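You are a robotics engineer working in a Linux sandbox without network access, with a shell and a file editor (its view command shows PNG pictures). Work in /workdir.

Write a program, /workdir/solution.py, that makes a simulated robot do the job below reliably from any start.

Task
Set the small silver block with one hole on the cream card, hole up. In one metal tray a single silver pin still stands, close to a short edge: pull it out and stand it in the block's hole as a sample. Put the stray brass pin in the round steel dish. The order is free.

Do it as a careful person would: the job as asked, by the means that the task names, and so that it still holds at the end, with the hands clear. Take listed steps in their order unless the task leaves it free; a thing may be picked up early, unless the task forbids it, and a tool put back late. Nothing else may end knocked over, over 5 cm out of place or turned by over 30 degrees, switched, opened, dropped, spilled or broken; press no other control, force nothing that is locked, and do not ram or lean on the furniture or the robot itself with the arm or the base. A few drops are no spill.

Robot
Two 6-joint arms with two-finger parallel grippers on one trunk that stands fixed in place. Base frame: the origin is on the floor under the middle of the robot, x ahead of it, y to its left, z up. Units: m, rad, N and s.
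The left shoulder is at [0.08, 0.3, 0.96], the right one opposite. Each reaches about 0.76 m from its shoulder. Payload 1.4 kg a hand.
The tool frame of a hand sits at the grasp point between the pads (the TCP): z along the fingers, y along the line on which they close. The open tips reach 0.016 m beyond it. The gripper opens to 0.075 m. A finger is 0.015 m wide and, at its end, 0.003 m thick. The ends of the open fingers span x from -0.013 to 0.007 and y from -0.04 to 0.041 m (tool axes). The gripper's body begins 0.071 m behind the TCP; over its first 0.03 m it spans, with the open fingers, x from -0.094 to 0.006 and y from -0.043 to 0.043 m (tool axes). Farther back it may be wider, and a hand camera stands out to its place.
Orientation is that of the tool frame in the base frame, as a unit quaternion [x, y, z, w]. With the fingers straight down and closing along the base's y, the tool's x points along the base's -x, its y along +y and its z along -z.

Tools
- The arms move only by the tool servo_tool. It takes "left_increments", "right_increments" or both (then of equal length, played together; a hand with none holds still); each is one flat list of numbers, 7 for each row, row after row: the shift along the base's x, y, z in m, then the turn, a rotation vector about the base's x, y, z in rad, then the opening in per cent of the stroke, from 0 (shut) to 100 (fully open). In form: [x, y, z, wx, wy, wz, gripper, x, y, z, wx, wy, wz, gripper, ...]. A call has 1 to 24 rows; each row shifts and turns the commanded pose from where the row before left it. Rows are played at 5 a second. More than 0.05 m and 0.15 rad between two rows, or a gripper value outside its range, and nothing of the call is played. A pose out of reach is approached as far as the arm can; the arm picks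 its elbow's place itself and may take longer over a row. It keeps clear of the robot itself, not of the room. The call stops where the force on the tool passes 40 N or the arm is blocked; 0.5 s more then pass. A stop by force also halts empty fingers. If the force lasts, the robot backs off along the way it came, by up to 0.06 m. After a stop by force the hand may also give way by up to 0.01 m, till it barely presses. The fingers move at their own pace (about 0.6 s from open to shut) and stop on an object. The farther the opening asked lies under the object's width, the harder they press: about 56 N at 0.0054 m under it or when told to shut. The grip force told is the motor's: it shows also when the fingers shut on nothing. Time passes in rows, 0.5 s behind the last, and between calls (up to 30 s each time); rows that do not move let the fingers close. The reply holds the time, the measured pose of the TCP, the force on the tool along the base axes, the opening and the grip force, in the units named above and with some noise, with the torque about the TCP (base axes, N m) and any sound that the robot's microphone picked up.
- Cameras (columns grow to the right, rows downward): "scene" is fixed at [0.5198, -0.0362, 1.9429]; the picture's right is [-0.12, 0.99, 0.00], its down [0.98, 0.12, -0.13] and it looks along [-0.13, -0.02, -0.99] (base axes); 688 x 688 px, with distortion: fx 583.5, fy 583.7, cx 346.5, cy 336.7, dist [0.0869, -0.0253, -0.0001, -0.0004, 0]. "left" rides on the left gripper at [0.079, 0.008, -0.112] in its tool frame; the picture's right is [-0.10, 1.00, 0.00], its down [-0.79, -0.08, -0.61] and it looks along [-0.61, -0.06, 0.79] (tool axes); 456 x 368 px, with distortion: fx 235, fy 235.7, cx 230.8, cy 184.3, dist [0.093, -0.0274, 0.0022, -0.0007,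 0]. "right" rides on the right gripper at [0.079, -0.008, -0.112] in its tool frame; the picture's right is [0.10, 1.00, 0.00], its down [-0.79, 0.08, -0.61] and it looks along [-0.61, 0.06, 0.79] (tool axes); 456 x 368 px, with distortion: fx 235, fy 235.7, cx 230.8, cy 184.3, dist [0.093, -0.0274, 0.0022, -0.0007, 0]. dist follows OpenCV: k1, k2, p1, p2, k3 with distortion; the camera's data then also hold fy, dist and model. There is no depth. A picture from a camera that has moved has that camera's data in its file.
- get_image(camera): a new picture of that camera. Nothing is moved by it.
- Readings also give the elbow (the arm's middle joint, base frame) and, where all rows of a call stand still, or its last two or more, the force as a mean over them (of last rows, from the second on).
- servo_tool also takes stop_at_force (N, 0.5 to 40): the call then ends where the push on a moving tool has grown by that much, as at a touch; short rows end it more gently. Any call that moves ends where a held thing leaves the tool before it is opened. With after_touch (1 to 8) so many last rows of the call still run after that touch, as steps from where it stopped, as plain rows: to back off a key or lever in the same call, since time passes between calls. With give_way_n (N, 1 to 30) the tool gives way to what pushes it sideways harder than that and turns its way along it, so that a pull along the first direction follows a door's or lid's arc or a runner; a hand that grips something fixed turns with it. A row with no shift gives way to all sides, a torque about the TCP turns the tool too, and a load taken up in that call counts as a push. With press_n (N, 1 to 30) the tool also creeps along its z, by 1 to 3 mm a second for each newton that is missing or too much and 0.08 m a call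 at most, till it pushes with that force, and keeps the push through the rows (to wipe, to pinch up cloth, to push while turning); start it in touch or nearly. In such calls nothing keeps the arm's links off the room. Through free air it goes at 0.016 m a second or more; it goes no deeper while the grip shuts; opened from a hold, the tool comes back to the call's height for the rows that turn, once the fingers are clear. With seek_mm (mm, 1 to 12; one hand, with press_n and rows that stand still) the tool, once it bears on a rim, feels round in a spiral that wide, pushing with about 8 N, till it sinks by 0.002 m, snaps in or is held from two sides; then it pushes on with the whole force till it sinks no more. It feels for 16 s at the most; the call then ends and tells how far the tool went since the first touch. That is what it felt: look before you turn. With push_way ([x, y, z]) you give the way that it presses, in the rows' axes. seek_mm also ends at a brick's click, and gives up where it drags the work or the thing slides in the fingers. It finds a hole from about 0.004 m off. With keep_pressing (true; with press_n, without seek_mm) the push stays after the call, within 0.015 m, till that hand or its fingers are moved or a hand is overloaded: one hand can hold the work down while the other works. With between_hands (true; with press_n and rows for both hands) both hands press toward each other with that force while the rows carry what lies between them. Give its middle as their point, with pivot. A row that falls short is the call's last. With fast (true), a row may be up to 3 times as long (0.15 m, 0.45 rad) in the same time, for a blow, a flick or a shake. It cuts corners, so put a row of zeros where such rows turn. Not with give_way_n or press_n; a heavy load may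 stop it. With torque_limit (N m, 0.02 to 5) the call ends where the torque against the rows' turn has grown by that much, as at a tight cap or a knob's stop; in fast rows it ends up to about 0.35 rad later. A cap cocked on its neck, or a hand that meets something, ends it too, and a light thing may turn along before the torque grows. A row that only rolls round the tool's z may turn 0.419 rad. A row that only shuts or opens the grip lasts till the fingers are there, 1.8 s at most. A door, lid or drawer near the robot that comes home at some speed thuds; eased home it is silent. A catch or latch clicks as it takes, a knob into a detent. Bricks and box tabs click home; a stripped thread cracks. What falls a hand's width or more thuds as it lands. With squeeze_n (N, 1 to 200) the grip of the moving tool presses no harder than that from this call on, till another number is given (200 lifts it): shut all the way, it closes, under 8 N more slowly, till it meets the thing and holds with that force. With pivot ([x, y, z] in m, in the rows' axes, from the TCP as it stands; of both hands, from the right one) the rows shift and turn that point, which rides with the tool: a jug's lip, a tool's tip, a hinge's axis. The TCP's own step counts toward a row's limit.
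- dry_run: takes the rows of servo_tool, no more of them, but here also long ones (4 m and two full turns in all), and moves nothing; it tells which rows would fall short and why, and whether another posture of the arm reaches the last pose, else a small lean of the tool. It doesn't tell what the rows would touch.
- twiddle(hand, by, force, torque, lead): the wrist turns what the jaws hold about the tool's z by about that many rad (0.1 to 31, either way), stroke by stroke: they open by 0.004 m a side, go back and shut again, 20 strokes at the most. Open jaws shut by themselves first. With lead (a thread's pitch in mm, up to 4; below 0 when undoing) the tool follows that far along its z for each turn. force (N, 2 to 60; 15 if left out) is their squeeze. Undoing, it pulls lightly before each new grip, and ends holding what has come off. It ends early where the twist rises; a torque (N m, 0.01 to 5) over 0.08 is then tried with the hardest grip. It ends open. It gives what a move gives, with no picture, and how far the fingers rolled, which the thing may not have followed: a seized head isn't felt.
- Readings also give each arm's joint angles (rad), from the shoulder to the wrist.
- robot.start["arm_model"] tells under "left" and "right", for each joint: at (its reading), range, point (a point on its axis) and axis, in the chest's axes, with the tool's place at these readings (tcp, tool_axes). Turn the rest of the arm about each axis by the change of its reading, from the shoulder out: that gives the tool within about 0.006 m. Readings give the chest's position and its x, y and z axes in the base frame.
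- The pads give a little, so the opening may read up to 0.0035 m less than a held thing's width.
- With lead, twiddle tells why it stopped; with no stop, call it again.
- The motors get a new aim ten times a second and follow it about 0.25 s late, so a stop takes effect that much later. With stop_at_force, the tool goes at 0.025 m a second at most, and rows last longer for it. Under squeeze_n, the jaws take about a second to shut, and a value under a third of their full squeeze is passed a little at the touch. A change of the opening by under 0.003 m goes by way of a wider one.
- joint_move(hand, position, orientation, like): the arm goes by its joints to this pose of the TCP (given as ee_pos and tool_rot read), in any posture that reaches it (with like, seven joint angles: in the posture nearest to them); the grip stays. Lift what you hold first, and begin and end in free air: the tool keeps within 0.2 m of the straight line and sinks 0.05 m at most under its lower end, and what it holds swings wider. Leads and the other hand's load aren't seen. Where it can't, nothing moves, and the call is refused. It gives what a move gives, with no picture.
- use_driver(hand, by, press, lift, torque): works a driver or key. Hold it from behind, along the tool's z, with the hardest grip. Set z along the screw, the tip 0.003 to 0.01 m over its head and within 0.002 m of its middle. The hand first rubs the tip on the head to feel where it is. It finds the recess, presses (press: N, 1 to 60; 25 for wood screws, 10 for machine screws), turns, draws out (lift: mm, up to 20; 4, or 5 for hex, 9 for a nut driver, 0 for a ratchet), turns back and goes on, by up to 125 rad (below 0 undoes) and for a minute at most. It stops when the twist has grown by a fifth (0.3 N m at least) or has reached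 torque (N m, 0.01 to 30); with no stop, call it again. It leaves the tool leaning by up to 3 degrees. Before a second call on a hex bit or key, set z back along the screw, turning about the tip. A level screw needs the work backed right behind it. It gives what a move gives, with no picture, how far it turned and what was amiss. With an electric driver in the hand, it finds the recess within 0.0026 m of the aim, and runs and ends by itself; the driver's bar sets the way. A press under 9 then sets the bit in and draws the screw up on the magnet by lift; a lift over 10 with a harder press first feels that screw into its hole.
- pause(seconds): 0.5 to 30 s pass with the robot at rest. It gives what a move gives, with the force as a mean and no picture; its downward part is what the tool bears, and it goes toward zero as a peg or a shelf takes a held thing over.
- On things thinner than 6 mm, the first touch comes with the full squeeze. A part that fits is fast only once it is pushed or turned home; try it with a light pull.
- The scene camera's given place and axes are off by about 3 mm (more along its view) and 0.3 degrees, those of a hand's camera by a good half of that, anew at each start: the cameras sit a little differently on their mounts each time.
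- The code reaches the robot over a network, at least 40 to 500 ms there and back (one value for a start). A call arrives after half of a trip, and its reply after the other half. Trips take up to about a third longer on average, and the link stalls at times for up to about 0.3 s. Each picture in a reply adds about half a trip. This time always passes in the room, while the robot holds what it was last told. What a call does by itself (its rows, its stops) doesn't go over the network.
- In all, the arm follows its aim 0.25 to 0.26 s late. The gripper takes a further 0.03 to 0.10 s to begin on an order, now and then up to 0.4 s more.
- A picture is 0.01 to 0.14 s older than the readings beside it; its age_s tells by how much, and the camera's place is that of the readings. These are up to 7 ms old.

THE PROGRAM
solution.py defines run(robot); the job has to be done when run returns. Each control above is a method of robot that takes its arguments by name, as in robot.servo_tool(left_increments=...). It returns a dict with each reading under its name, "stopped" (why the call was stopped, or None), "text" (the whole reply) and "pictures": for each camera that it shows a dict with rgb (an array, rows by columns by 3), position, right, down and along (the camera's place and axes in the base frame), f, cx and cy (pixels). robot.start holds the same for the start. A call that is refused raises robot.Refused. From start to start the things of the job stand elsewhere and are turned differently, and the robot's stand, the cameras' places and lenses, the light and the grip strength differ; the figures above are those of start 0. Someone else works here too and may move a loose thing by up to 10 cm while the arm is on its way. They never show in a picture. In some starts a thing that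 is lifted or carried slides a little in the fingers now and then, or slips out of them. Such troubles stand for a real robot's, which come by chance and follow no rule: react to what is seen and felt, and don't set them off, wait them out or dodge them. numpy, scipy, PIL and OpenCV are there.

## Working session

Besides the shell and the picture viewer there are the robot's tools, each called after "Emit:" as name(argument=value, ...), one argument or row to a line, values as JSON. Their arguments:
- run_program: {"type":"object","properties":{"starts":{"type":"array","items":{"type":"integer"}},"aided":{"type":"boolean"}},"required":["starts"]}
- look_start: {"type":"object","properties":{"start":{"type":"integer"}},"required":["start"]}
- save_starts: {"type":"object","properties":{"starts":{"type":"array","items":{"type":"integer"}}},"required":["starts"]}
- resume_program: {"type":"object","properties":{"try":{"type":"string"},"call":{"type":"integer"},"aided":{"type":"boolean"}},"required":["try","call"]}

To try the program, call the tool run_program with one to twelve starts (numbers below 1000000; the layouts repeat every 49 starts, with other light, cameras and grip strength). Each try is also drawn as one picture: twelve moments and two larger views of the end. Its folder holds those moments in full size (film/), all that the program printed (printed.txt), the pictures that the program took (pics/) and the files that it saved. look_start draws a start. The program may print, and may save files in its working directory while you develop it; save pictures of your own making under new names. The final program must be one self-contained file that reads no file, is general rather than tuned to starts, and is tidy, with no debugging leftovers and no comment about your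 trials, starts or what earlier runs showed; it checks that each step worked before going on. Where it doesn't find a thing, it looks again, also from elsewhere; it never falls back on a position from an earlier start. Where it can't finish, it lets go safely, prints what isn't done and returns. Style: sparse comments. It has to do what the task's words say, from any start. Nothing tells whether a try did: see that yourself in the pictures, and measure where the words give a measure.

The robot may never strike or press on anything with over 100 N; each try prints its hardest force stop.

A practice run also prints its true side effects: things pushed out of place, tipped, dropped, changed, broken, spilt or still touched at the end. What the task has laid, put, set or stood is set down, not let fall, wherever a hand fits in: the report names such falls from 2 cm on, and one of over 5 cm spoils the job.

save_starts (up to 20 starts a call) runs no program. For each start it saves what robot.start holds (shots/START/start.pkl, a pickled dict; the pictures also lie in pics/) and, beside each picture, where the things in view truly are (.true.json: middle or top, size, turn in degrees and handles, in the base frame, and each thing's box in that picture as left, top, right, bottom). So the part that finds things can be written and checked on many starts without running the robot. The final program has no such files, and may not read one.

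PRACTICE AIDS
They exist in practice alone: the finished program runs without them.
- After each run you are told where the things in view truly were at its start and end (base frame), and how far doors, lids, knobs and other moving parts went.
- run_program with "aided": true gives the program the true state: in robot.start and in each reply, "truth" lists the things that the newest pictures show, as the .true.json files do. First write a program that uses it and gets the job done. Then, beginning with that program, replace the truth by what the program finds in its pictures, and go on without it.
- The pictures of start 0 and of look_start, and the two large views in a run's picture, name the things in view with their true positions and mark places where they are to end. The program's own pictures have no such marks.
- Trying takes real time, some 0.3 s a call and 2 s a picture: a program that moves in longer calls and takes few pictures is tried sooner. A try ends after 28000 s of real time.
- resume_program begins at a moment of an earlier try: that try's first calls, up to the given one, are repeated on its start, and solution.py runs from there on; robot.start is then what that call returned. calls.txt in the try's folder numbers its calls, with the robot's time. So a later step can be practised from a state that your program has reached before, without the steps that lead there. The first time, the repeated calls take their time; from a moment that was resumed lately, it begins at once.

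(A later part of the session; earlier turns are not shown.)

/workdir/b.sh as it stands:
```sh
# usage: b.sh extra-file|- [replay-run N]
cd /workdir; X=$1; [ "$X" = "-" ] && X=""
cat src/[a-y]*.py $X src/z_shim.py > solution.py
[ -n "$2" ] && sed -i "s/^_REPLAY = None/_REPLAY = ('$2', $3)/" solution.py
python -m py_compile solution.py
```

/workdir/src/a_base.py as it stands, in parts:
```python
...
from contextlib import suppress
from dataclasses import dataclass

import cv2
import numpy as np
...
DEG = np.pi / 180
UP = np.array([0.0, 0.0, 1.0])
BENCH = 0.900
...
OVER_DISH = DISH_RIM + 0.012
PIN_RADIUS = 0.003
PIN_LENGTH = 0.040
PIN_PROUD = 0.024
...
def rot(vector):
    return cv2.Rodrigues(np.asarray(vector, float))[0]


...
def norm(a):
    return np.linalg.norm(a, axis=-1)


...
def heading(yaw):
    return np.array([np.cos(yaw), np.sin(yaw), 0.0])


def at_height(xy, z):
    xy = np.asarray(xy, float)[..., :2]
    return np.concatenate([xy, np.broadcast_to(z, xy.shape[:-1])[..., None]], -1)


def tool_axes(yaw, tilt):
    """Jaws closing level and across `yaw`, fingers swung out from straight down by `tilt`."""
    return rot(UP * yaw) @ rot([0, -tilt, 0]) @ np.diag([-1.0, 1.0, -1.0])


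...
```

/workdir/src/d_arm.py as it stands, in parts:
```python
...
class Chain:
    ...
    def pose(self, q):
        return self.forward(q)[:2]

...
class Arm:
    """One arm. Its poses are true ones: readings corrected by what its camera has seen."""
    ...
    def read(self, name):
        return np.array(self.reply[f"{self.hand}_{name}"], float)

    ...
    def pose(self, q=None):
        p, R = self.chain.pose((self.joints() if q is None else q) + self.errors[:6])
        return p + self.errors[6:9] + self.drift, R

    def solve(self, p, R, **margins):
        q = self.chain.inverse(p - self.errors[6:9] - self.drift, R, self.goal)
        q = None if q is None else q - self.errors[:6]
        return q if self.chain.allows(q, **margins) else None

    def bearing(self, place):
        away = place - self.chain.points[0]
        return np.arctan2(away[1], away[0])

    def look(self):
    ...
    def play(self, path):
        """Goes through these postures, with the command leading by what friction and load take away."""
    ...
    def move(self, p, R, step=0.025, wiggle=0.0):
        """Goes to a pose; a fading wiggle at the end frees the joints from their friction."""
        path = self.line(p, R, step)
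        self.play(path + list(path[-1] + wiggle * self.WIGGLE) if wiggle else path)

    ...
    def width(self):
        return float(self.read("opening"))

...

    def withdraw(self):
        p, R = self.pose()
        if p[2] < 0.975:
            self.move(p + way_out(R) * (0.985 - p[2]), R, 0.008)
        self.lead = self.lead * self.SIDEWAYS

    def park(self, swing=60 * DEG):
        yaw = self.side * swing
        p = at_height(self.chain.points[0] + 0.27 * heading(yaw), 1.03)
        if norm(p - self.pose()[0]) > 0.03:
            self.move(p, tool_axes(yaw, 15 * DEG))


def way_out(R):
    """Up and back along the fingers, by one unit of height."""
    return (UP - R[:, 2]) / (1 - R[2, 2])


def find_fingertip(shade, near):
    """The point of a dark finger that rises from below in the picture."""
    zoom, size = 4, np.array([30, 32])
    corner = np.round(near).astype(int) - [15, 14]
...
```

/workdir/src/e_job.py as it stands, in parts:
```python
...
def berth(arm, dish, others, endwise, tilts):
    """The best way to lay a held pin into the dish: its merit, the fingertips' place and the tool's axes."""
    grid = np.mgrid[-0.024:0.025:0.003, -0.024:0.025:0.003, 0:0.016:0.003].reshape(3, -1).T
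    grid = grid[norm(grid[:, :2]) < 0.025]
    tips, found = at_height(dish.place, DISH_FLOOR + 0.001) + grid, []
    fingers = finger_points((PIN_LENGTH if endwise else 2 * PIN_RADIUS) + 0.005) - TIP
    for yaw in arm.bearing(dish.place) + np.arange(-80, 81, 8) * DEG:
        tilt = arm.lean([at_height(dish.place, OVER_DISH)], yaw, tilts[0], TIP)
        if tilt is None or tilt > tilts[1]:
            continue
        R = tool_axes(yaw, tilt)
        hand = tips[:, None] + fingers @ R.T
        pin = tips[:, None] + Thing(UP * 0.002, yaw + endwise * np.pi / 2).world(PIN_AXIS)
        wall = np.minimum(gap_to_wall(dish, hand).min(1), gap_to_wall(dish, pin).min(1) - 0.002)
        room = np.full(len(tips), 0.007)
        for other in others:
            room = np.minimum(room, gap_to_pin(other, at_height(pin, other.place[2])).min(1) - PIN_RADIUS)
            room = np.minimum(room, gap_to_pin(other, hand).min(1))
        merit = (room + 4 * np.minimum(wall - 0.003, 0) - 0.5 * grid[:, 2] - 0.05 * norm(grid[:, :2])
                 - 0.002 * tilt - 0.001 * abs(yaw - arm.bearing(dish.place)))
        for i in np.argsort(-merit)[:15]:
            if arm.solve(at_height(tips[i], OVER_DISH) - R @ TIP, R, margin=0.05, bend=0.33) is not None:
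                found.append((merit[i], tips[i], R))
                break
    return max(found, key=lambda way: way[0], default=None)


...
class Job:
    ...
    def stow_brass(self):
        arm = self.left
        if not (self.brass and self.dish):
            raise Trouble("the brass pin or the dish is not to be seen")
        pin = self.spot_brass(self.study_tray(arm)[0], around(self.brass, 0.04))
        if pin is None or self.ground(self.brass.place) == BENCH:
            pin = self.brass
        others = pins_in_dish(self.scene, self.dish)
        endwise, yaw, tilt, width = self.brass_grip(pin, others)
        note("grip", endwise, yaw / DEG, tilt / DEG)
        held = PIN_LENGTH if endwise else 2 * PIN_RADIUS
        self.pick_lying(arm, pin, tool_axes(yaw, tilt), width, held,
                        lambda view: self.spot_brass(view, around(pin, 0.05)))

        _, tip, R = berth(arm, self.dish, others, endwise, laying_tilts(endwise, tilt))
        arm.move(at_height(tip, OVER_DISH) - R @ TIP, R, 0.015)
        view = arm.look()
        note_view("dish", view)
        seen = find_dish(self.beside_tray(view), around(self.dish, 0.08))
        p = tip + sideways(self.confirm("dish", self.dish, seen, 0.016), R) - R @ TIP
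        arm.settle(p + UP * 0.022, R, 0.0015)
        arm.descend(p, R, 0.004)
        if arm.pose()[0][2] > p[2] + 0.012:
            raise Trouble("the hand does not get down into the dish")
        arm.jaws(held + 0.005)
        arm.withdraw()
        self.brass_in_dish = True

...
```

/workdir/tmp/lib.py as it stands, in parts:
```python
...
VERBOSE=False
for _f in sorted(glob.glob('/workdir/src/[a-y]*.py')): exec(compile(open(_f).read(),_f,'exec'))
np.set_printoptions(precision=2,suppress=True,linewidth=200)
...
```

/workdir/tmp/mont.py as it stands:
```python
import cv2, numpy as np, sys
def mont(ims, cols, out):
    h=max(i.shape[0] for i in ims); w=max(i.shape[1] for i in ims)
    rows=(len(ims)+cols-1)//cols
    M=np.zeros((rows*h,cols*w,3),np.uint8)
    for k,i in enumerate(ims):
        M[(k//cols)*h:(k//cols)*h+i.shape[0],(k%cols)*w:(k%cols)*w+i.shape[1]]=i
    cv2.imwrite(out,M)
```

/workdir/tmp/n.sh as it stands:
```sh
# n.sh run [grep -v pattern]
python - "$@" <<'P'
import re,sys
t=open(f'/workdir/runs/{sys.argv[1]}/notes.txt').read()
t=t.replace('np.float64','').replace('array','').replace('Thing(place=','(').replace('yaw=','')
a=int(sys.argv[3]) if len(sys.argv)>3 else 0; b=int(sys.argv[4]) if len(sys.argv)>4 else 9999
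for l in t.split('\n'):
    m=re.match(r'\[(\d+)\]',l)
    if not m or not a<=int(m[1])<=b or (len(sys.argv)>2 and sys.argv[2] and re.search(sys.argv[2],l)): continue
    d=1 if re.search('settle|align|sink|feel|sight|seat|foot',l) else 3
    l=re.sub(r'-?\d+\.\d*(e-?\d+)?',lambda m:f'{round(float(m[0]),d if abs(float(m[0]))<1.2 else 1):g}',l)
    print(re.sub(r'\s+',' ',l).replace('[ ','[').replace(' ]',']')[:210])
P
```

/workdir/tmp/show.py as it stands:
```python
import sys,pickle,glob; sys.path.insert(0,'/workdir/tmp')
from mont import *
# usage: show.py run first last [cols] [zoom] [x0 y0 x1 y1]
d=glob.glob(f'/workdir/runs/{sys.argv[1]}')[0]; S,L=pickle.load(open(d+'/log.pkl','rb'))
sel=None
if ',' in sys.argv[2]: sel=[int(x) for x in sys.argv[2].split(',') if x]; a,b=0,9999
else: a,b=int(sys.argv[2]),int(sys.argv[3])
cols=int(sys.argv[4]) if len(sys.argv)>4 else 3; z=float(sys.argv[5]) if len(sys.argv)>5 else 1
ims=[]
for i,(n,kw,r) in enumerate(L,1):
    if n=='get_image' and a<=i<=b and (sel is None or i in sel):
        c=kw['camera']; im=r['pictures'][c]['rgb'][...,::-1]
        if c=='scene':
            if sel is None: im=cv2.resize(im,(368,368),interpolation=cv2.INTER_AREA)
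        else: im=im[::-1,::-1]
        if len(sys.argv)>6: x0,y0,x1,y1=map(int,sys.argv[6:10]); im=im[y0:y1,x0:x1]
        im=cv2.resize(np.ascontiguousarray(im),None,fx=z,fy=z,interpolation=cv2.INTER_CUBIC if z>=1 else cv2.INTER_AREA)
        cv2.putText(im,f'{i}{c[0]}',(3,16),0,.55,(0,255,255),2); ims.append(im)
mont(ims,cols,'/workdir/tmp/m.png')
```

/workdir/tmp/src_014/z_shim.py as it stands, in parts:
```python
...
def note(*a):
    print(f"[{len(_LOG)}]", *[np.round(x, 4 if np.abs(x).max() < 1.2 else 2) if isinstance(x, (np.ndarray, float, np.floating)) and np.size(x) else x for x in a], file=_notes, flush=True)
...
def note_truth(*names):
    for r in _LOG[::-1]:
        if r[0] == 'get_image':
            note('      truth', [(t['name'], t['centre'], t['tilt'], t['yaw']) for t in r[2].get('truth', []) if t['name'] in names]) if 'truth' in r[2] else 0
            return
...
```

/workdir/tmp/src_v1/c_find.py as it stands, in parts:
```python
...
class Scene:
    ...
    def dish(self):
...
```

```bash
cd /workdir && sh tmp/n.sh 015_start98 'settle' 0 52; for s in 100 105 104; do echo $s; sh tmp/n.sh 015_start$s 'sight|survey|settle' 10 40| grep -A14 -E 'grip|confirm dish' | grep -E 'grip|dish|sink' | tr '\n' ';'; done; python tmp/show.py 015_start98 0 50 4 1
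```

```text
[5] survey (([0.547, -0.042, 0.919]), (0.005)) (([0.614, -0.34, 0.924]), (2.2)) (([0.482, -0.268, 0.9]), (0.273)) (([0.515, 0.212 , 0.935]), (0)) (([0.528, -0.011 , 0.922]), (-1.6))
[8] sight 293 True [-2.7 3.1 -4.2]
[10] sight 254 True [-1.5 -1.7 0.3]
[10] seat [0.2 1.7 1.4]
[10] lying [0.523 0.198 0.907] 23.2 0.646
[10] lying [0.51 0.223 0.907] 29.7 0.515
[10] grip True 0.755 38
[14] sight 252 True [2.7 2.3 0.2]
[14] confirm pin [0.454 0.483 0]
[16] sink [0.5 -0.1 6.4] [0.7 -0.6 -3]
[17] sink [-0.1 0 4] [1 -0.6 -3.1]
[18] sink [-0.1 0.1 0.5] [1.1 -0.7 -2.1]
[19] width 38.6
[23] confirm dish [2.1 -0.43 0]
[27] sink [0.3 0.1 21.3] [-0 -0.7 1]
[28] sink [1.1 0 18.8] [-0.9 -0.7 -0.6]
[29] sink [-0.8 0.9 9.8] [0.5 -1.6 4.4]
[30] sink [-1 0.5 6.5] [1.1 -1.6 3.7]
[31] sink [-0 -0 3.2] [0.6 -1.4 3]
[32] sink [-0.1 -0.6 -1.3] [0.7 -0.8 4.3]
[33] TROUBLE a place is out of reach
[35] survey (([0.547, -0.042, 0.919]), (0.005)) (([0.614, -0.34, 0.924]), (2.2)) (([0.482, -0.268, 0.9]), (0.272)) (([0.467, 0.271, 0.935]), (0)) (([0.46, 0.277, 0.903]), (0.794))
[37] sight 282 True [1.7 -2.6 -1.9]
[39] sight 244 True [-0.3 1.7 -0.9]
[39] seat [-0.8 1.8 2.1]
[39] pin? (np.int64(3), np.int64(1)) [0.058 0.062 0.08 0.196] [0.218 0.217 0.177 0.174]
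[39] tilt 38
[41] sight 254 True [0.1 0.5 0.6]
[43] sight 185 False [0.9 -0.7 0.6]
[46] sight 173 True [-0.2 -0.7 0.3]
[48] sight 193 False [0.2 0.1 -0.4]
[49] width 4.9
[50] sight 215 True [0.4 0.5 -0.2]
[50] foot [19.9 -0.2 33.8]
100
[23] confirm dish [0.162 1.083 0];[25] sink [0.9 -0.2 19.4] [-0.5 -0.1 2.1];[26] sink [-0.5 0 13.2] [0.5 -0.2 4.4];[27] sink [-0 -0.3 10.2] [0.3 0.1 3.4];[28] sink [-0.3 0.1 5.8] [0.7 -0.2 3.8];[29] sink [0.6 -0.5 3] [-0.1 0.3 2.6];[30] sink [0 -0.7 -0.1] [0.2 0.8 2.8];105
[23] confirm dish [3.8 5 0];[25] sink [0.3 -0.1 19.8] [0.6 -0.1 0];[26] sink [0.2 -0 13.4] [0.6 -0.1 2.4];[27] sink [0.3 -0.2 9.1] [0.5 0 2.7];[28] sink [-0.3 -0.2 2.6] [0.9 0.1 5.2];[29] sink [0 0.3 0.3] [0.7 -0.2 4.9];104
[10] grip False -89.2 52;[17] sink [-1.3 0.4 0.2] [1.6 0.2 5.4];[22] confirm dish [-2.3 2.3 0];[26] sink [0.6 0.2 19.2] [-0.2 -1.1 -1.9];[27] sink [0.4 0.6 15] [-0.3 -1.6 -1.6];[28] sink [0.4 -0.1 11.1] [-0.5 -1.2 -1.8];[29] sink [-0.7 -0.4 5.6] [0.3 -0.8 -0.2];[30] sink [-0.5 0.5 2.2] [0.5 -1.6 -0.8];[31] sink [-0.3 -0.3 1.6] [0.5 -1 -2.4];[32] sink [0.7 0.3 1] [-0.3 -1.5 -3.4];[33] sink [1.7 -0.3 0.8] [-1.6 -1 -4.3];[34] sink [2.3 0.2 0.7] [-2.7 -1.4 -5.2];[35] sink [3 -0.1 0.6] [-4 -1.2 -6.1];
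```

View /workdir/tmp/m.png

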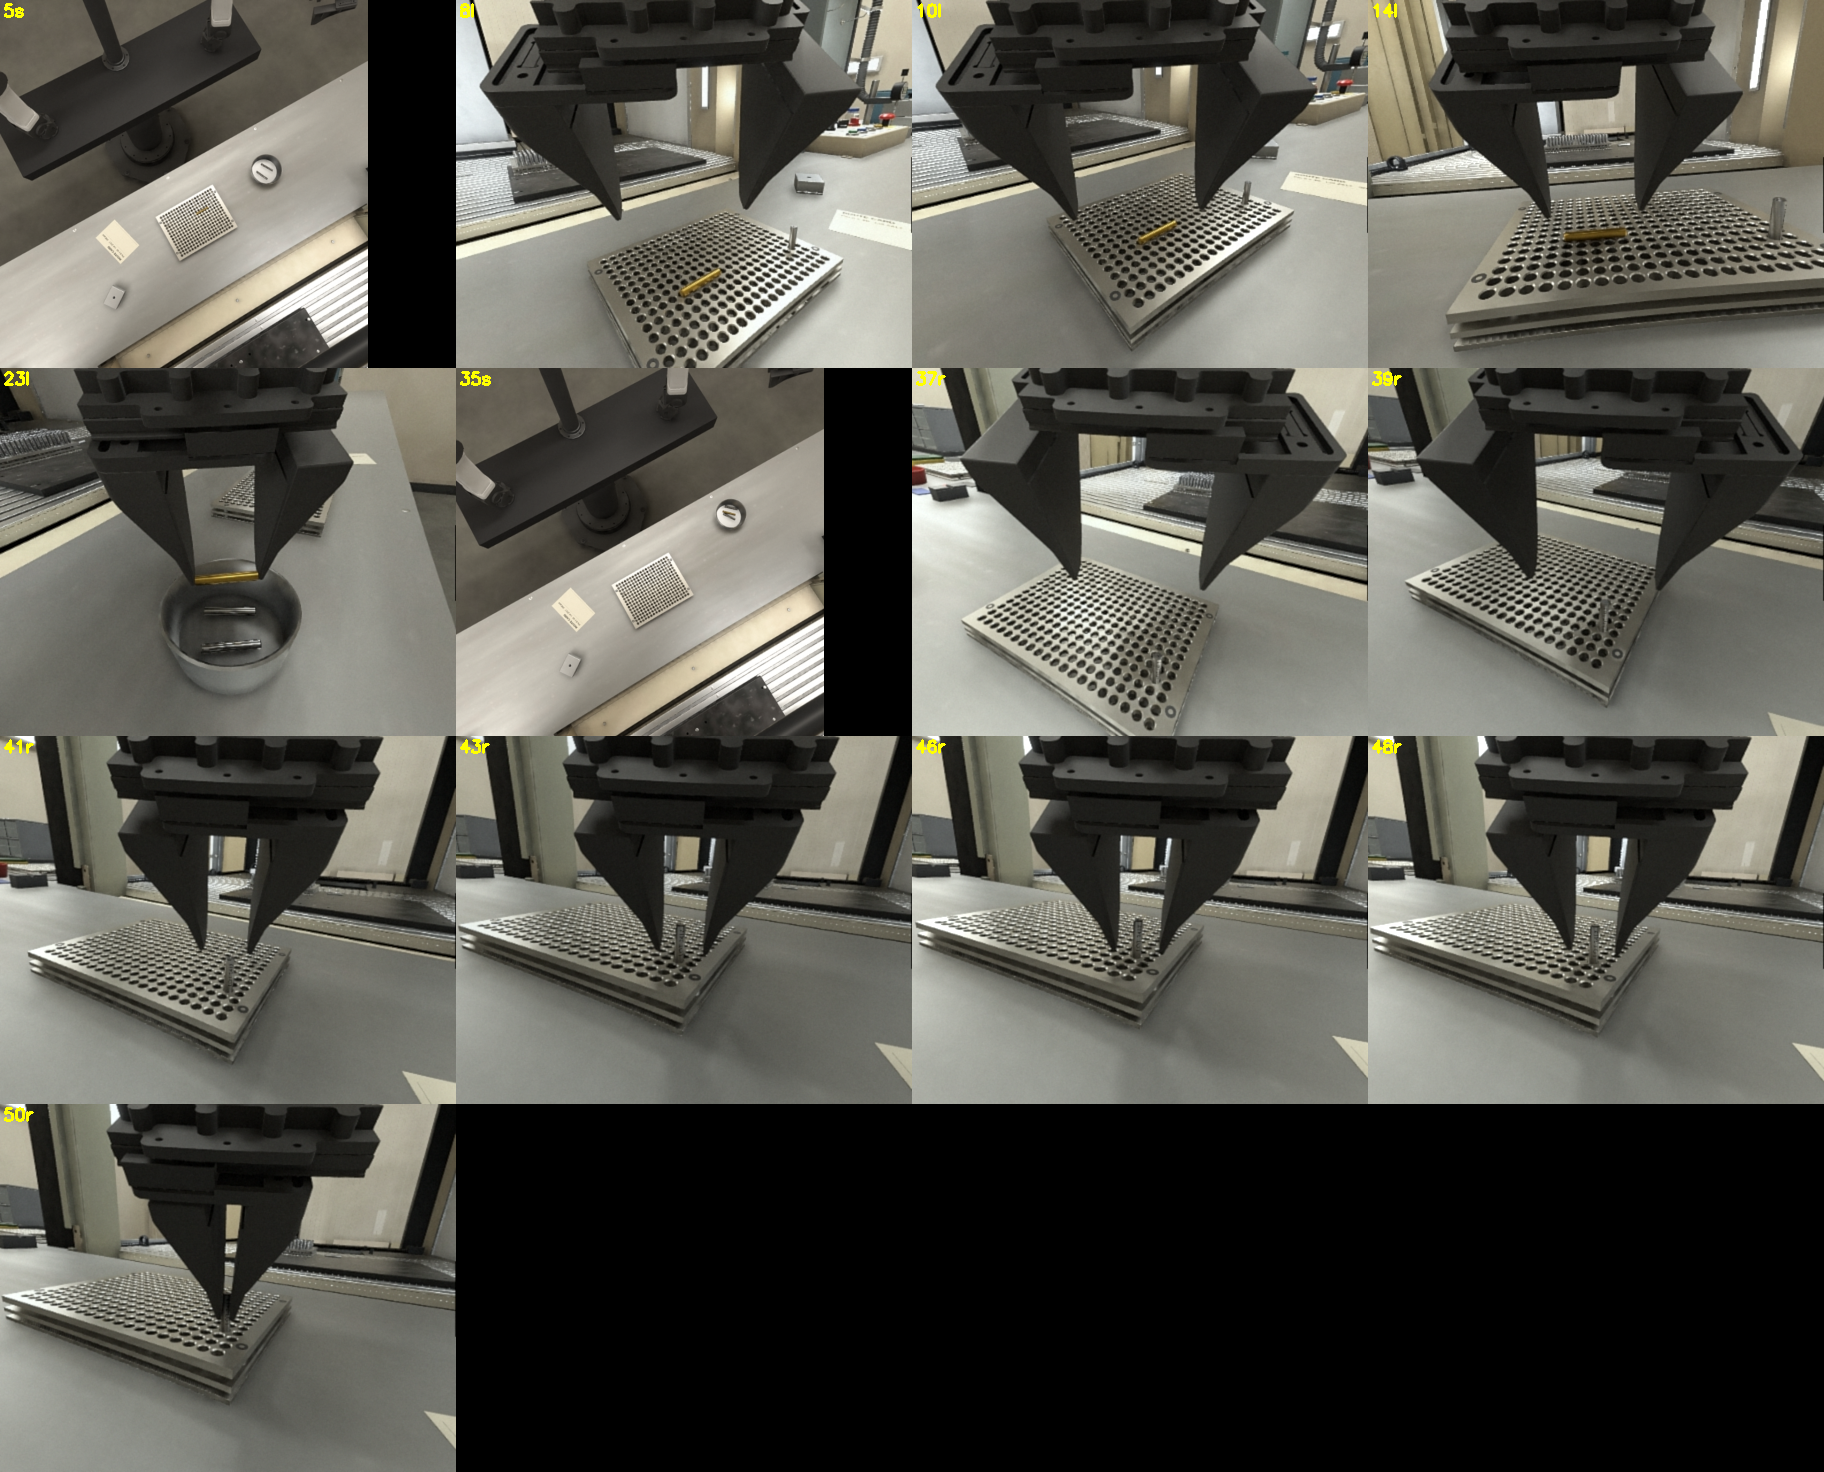

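```bash
cd /workdir && cat > tmp/ed.py <<'E'
def sub(path, old, new, count=1):
    path=P.get(path,path); t=open(path).read(); assert old in t, (path, old[:60]); open(path,'w').write(t.replace(old,new,count))
def between(path, a, b, new):
    path=P.get(path,path); t=open(path).read(); i=t.index(a); j=t.index(b,i) if b else len(t); open(path,'w').write(t[:i]+new+t[j:])
P={k[0]:'/workdir/src/'+k+'.py' for k in ('a_base','b_tray','c_find','d_arm','e_job','z_shim')}
E
cd tmp && python - <<'E'
from ed import *
between('d','    def withdraw(self)','def way_out','''    def withdraw(self):
        """Draws the hand up and back till it is clear of all things, leaning it where the arm needs that."""
        p, R = self.pose()
        path = []
        for rise in np.arange(0.004, CLEAR - p[2], 0.005):
            place = p + way_out(R) * rise
            outward = np.cross(heading(self.bearing(place)), UP)
            postures = (self.solve(place, rot(outward * angle) @ R) for angle in np.arange(0, 0.6, 0.015))
            path += islice((q for q in postures if q is not None), 1)
        self.lead = self.lead * self.SIDEWAYS
        if len(path) > 1:
            self.play(path)

    def park(self, swing=60 * DEG):
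        self.withdraw()
        p = at_height(self.chain.points[0] + 0.27 * heading(self.side * swing), 1.03)
        if norm(p - self.pose()[0]) > 0.03:
            self.move(p, tool_axes(self.side * swing, 15 * DEG))


''')
sub('a','from dataclasses import dataclass\n','from dataclasses import dataclass\nfrom itertools import islice\n')
sub('a','PIN_RADIUS = 0.003\n','CLEAR = BENCH + 0.085\nPIN_RADIUS = 0.003\n')
E
cd .. && cat > tmp/x.py <<'E'
_j=Arm.jaws; _w=Arm.withdraw
def _tr(arm,tag):
    v=arm.look(); note(tag,arm.pose()[0],arm.width()); note_truth('steel dish','brass pin','oily pin')
def jaws(s,w):
    if len(_LOG)>24: _tr(s,'before')
    _j(s,w)
    if len(_LOG)>24:
        _tr(s,'opened')
        p,R=s.pose()
        for h in (0.005,0.01,0.015,0.025,0.04):
            s.move(p+way_out(R)*h,R,0.005); _tr(s,'up')
        raise SystemExit
Arm.jaws=jaws
_r0=run
def run(robot):
    try: _r0(robot)
    except SystemExit: pass
E
sh b.sh tmp/x.py 015_start100 24
```

```text
(no output)
```

Emit:
resume_program(
  try="015_start100",
  call=24,
  aided=true,
)

```text
start 100: the program ran to its end; ended at 64 s after 19 calls; force stops 0; side effects: none; picture: runs/016_start100/film.png
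truly, at the start (base frame, m): sample stand middle [0.506, -0.316, 0.912], turned 72.0 degrees; route card middle [0.617, -0.192, 0.9], turned -79.0 degrees; marked pin middle [0.473, -0.004, 0.923], turned -131.0 degrees; sample stand hole top [0.506, -0.316, 0.904], turned 72.0 degrees; brass pin middle [0.488, 0.1, 0.922], turned 0.0 degrees; steel dish middle [0.468, 0.252, 0.918], turned -119.0 degrees; oily pin middle [0.455, 0.259, 0.907], turned -32.0 degrees; oily pin middle [0.48, 0.245, 0.907], turned -26.0 degrees; outfeed pin tray middle [0.508, 0.07, 0.909], turned -90.0 degrees
truly, at the end (base frame, m): sample stand middle [0.506, -0.316, 0.912], turned 72.0 degrees; route card middle [0.617, -0.192, 0.9], turned -79.0 degrees; marked pin middle [0.473, -0.004, 0.923], turned -131.0 degrees; sample stand hole top [0.506, -0.316, 0.904], turned 72.0 degrees; brass pin middle [0.473, 0.256, 0.907], turned 153.0 degrees; steel dish middle [0.473, 0.255, 0.918], turned -115.0 degrees; oily pin middle [0.464, 0.258, 0.907], turned 152.0 degrees; oily pin middle [0.484, 0.249, 0.907], turned -23.0 degrees; outfeed pin tray middle [0.508, 0.07, 0.909], turned -90.0 degrees; vee block middle [0.648, 0.6, 0.914], turned -90.0 degrees
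```

```bash
cd /workdir && sh tmp/n.sh 016_start100 '' 22 60 | sed "s/, 90,/ /g"; python tmp/show.py 016_start100 23 41 3 2.5 110 120 350 340
```

```text
[23] confirm dish [0.162 1.083 0]
[24] settle [-0.9 0.2 -0.4]
[25] sink [-0.2 -0.5 17.5] [0.6 0.2 4.1]
[26] sink [0.3 -0.1 14.5] [0.2 0 3.1]
[27] sink [0.1 0.1 10] [0.4 -0.1 3.6]
[28] sink [0.8 0 7.1] [-0.3 -0.1 2.5]
[29] sink [0.4 -0.3 3.3] [-0.3 0.2 2.3]
[30] sink [-0.2 0.3 -0.3] [0.1 -0.3 2.6]
[31] before [0.464 0.256 0.921] 0.039
[31] truth [('brass pin', [0.47, 0.257, 0.909], 91, -5), ('steel dish', [0.468, 0.252, 0.918], 0, -119), ('oily pin', [0.48, 0.245, 0.907]  -26), ('oily pin', [0.455, 0.259, 0.907]  -32)]
[33] opened [0.464 0.256 0.921] 0.045
[33] truth [('brass pin', [0.473, 0.256, 0.907]  153), ('steel dish', [0.473, 0.255, 0.918], 0, -115), ('oily pin', [0.464, 0.258, 0.907]  152), ('oily pin', [0.484, 0.249, 0.907]  -23)]
[35] up [0.464 0.256 0.923] 0.045
[35] truth [('brass pin', [0.473, 0.256, 0.907]  153), ('steel dish', [0.473, 0.255, 0.918], 0, -115), ('oily pin', [0.464, 0.258, 0.907]  152), ('oily pin', [0.484, 0.249, 0.907]  -23)]
[37] up [0.463 0.256 0.926] 0.045
[37] truth [('brass pin', [0.473, 0.256, 0.907]  153), ('steel dish', [0.473, 0.255, 0.918], 0, -115), ('oily pin', [0.464, 0.258, 0.907]  152), ('oily pin', [0.484, 0.249, 0.907]  -23)]
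[39] up [0.463 0.256 0.931] 0.045
[39] truth [('brass pin', [0.473, 0.256, 0.907]  153), ('steel dish', [0.473, 0.255, 0.918], 0, -115), ('oily pin', [0.464, 0.258, 0.907]  152), ('oily pin', [0.484, 0.249, 0.907]  -23)]
[41] up [0.463 0.256 0.942] 0.045
[41] truth [('brass pin', [0.473, 0.256, 0.907]  153), ('steel dish', [0.473, 0.255, 0.918], 0, -115), ('oily pin', [0.464, 0.258, 0.907]  152), ('oily pin', [0.484, 0.249, 0.907]  -23)]
[43] up [0.462 0.257 0.956] 0.045
[43] truth [('brass pin', [0.473, 0.256, 0.907]  153), ('steel dish', [0.473, 0.255, 0.918], 0, -115), ('oily pin', [0.464, 0.258, 0.907]  152), ('oily pin', [0.484, 0.249, 0.907]  -23)]
[43] real time 30.4 cpu 5.8
```

View /workdir/tmp/m.png

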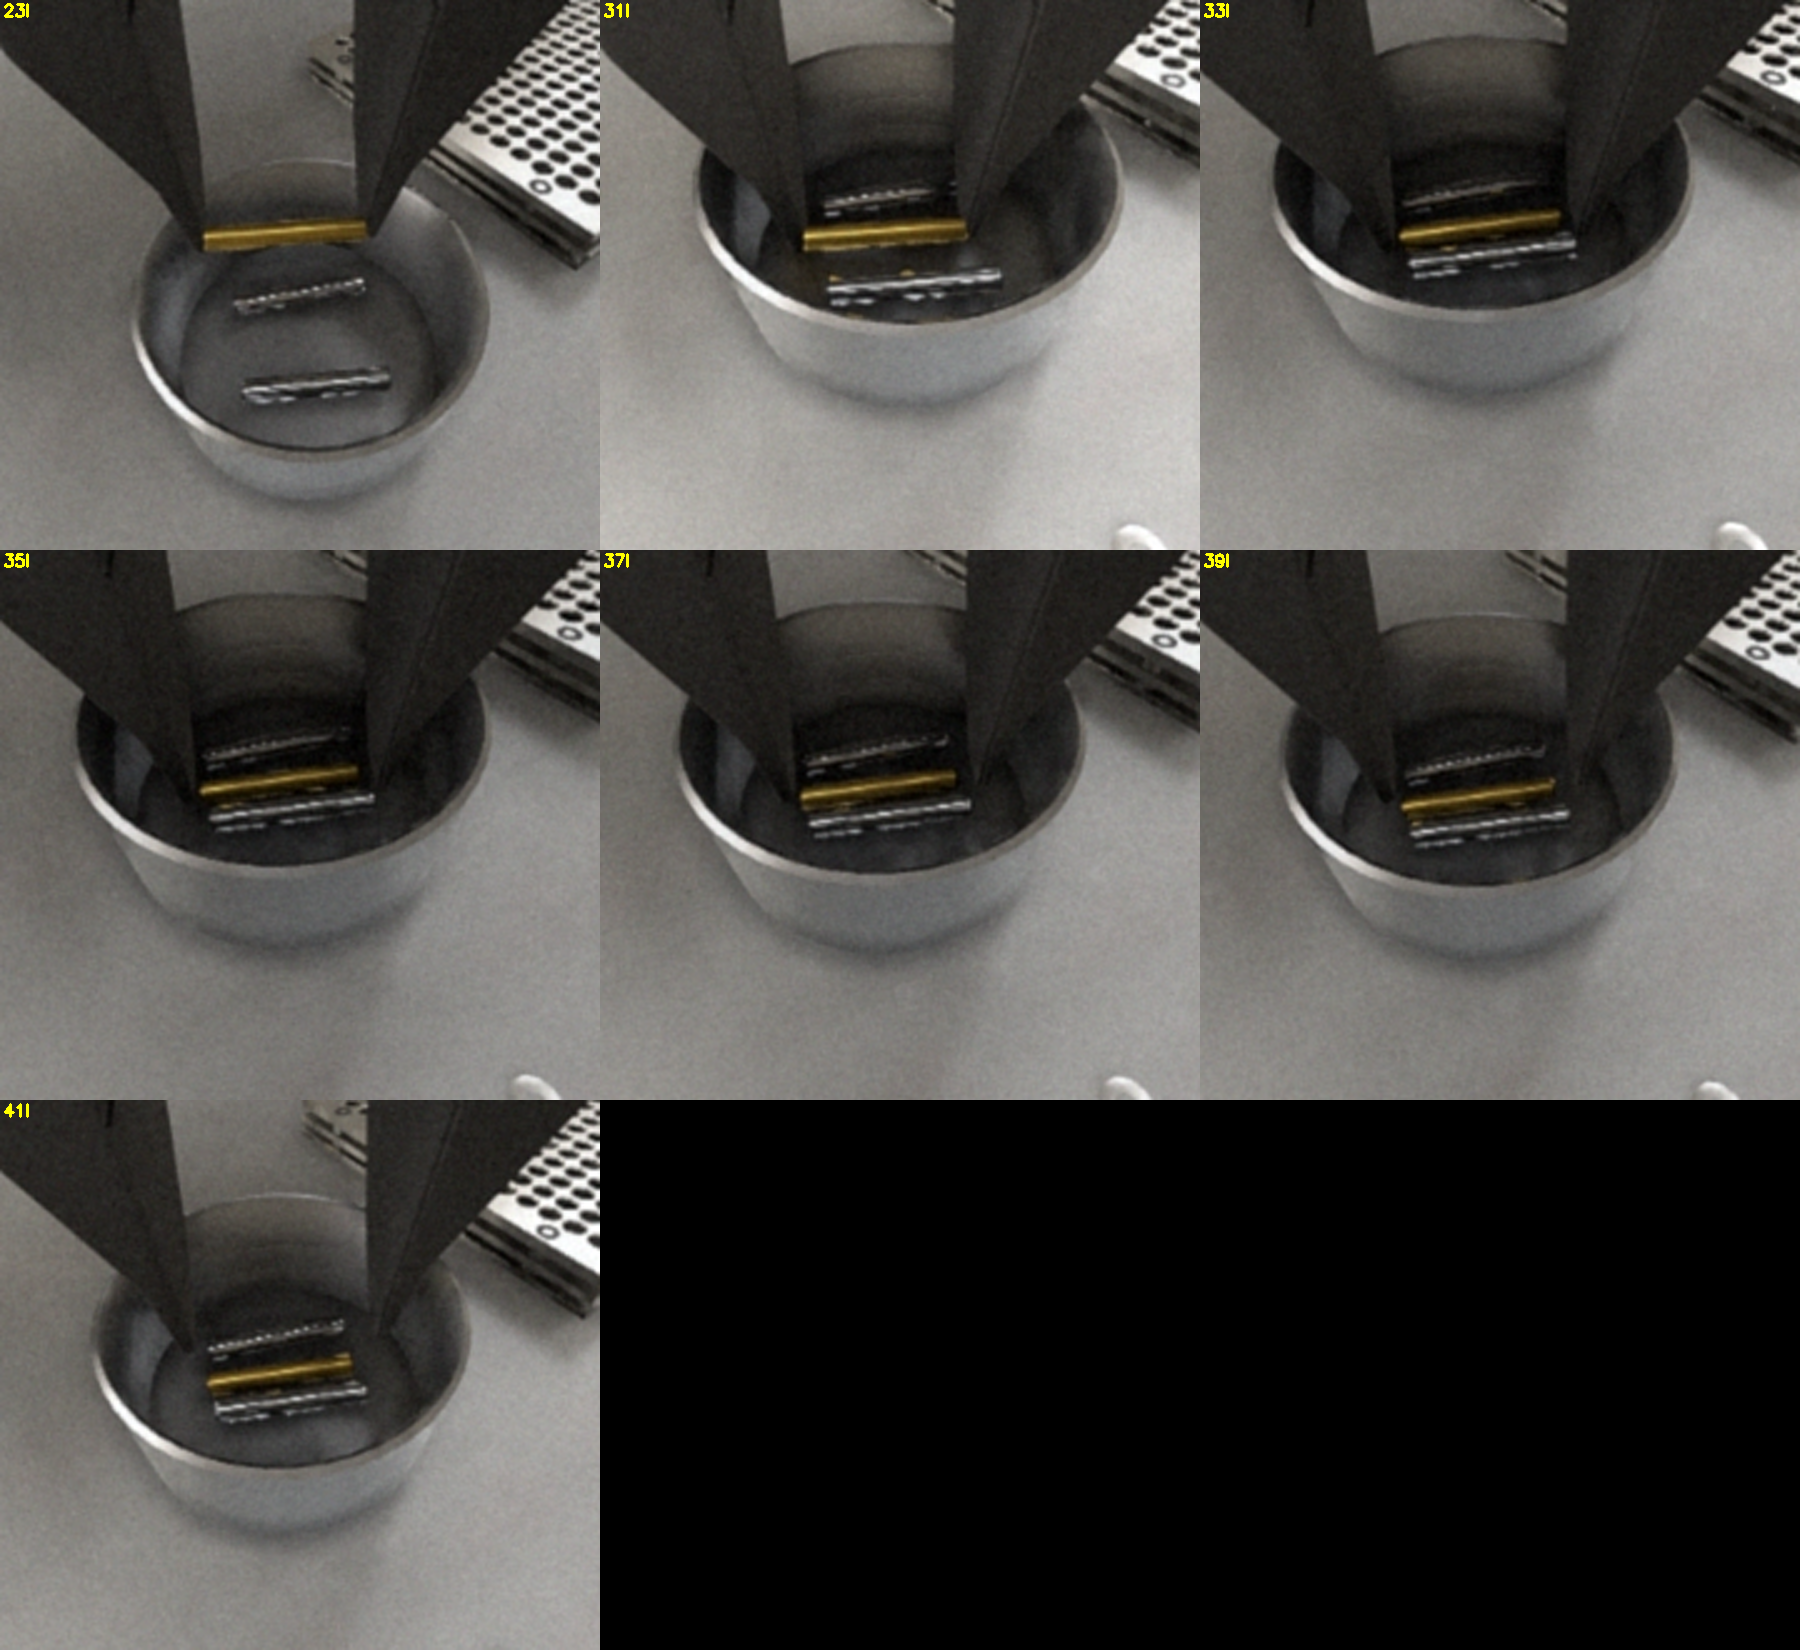

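```bash
cd /workdir/tmp && python - <<'E'
from ed import *
sub('e','''        merit = (room + 4 * np.minimum(wall - 0.003, 0) - 0.5 * grid[:, 2] - 0.05 * norm(grid[:, :2])
                 - 0.002 * tilt - 0.001 * abs(yaw - arm.bearing(dish.place)))''','''        merit = (room + 3 * np.minimum(wall - 0.004, 0) + np.minimum(wall - 0.007, 0) - 0.5 * grid[:, 2]
                 - 0.05 * norm(grid[:, :2]) - 0.002 * tilt - 0.001 * abs(yaw - arm.bearing(dish.place)))''')
sub('e','arm.jaws(held + 0.005)','arm.jaws(held + 0.003)')
E
cd .. && sh b.sh - && cat > tmp/sum.py <<'E'
import re,sys,glob
N=r'-?\d+\.\d*(?:e-?\d+)?'
for f in sorted(glob.glob(f'/workdir/runs/{sys.argv[1]}*/notes.txt')):
    out=[];feel=[];seat=[]
    def flush():
        if feel: out.append(f'feel n={len(feel)} from {feel[0][0]:.1f},{feel[0][1]:.1f} to {feel[-1][0]:.1f},{feel[-1][1]:.1f},{feel[-1][2]:.1f} show {feel[-1][3]:.1f} seat '+' '.join(f'{s[2]:.0f}' for s in seat))
        feel.clear(); seat.clear()
    for l in open(f):
        m=re.match(r'\[(\d+)\] (.*)',l)
        if not m: continue
        t=m[2]; x=[float(a) for a in re.findall(N,t)]
        if t.startswith(' feel'): feel.append(x); continue
        if t.startswith(' seat'): seat.append(x); continue
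        flush()
        if re.match('TROUBLE|STOPPED',t): out.append(f'[{m[1]}] '+t[:150])
        elif t.startswith('tilt'): out.append(f'tilt {x[0]:.0f}')
        elif t.startswith('confirm'): out.append(t.split()[1]+(f' {x[0]:.0f},{x[1]:.0f}' if x else ' NONE'))
        elif t.startswith('  pin?'): out.append(f'pin {x[3]:.2f}/{x[2]:.2f}'+('' if '(3), np.int64(1)' in t else ' WRONG'))
        elif t.startswith('empty') and x: out.append(f'empty {x[0]:.1f}')
        elif t.startswith('survey') and 'None' in t: out.append(f'[{m[1]}] survey '+''.join('x' if a=='None' else '.' for a in re.findall('None|Thing',t)))
    print(f.split('/')[3][4:],'; '.join(out))
E
python tmp/sum.py 015
```

```text
start100 pin 1,1; dish 0,1; pin 0.22/0.07; tilt 28; feel n=6 from 3.8,-0.5 to 0.2,0.4,-0.1 show 0.0 seat -0 -3 -9 -15 -20; block -0,2
start101 pin 0,0; dish -1,0; pin 0.15/0.05; tilt 36; feel n=9 from 6.3,-0.6 to -2.1,-0.2,-2.2 show 0.0 seat -6 -9 -13 -16 -19; block -3,-2; empty 0.0
start102 pin 0,1; dish 2,-2; pin 0.18/0.05; tilt 36; feel n=7 from 9.2,-0.9 to -0.7,0.4,-1.6 show 0.0 seat -2 -8 -12 -15 -20; block -1,-2
start103 pin -0,1; dish -2,-0; pin 0.12/0.06; tilt 34; feel n=10 from 5.2,-1.2 to -0.9,0.0,-0.4 show 0.0 seat -1 -4 -12 -15 -19; block 1,3
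start104 pin -0,8; dish -2,2; pin 0.19/0.09; tilt 28; feel n=11 from 5.8,-1.1 to -0.5,0.1,0.0 show 0.0 seat -3 -9 -17; block -2,1; empty 0.0
start105 pin 0,0; dish 4,5; pin 0.21/0.06; tilt 28; feel n=13 from 5.7,0.2 to -1.8,-0.3,-3.1 show 0.0 seat -9 -14 -18; block -1,-0
start98 pin 0,0; dish 2,-0; [33] TROUBLE a place is out of reach; pin 0.20/0.08; tilt 38; feel n=11 from 7.8,-0.2 to -3.0,0.0,-1.5 show 0.0 seat -1 -6 -17 -20; block 0,-2
start99 pin 0,0; dish -1,-0; pin 0.17/0.09; tilt 28; feel n=11 from 8.4,0.4 to 1.2,-0.2,-0.4 show 0.0 seat -3 -13 -20; empty 0.0; block -1,3; empty 0.0; empty 0.0; block 2,6
```

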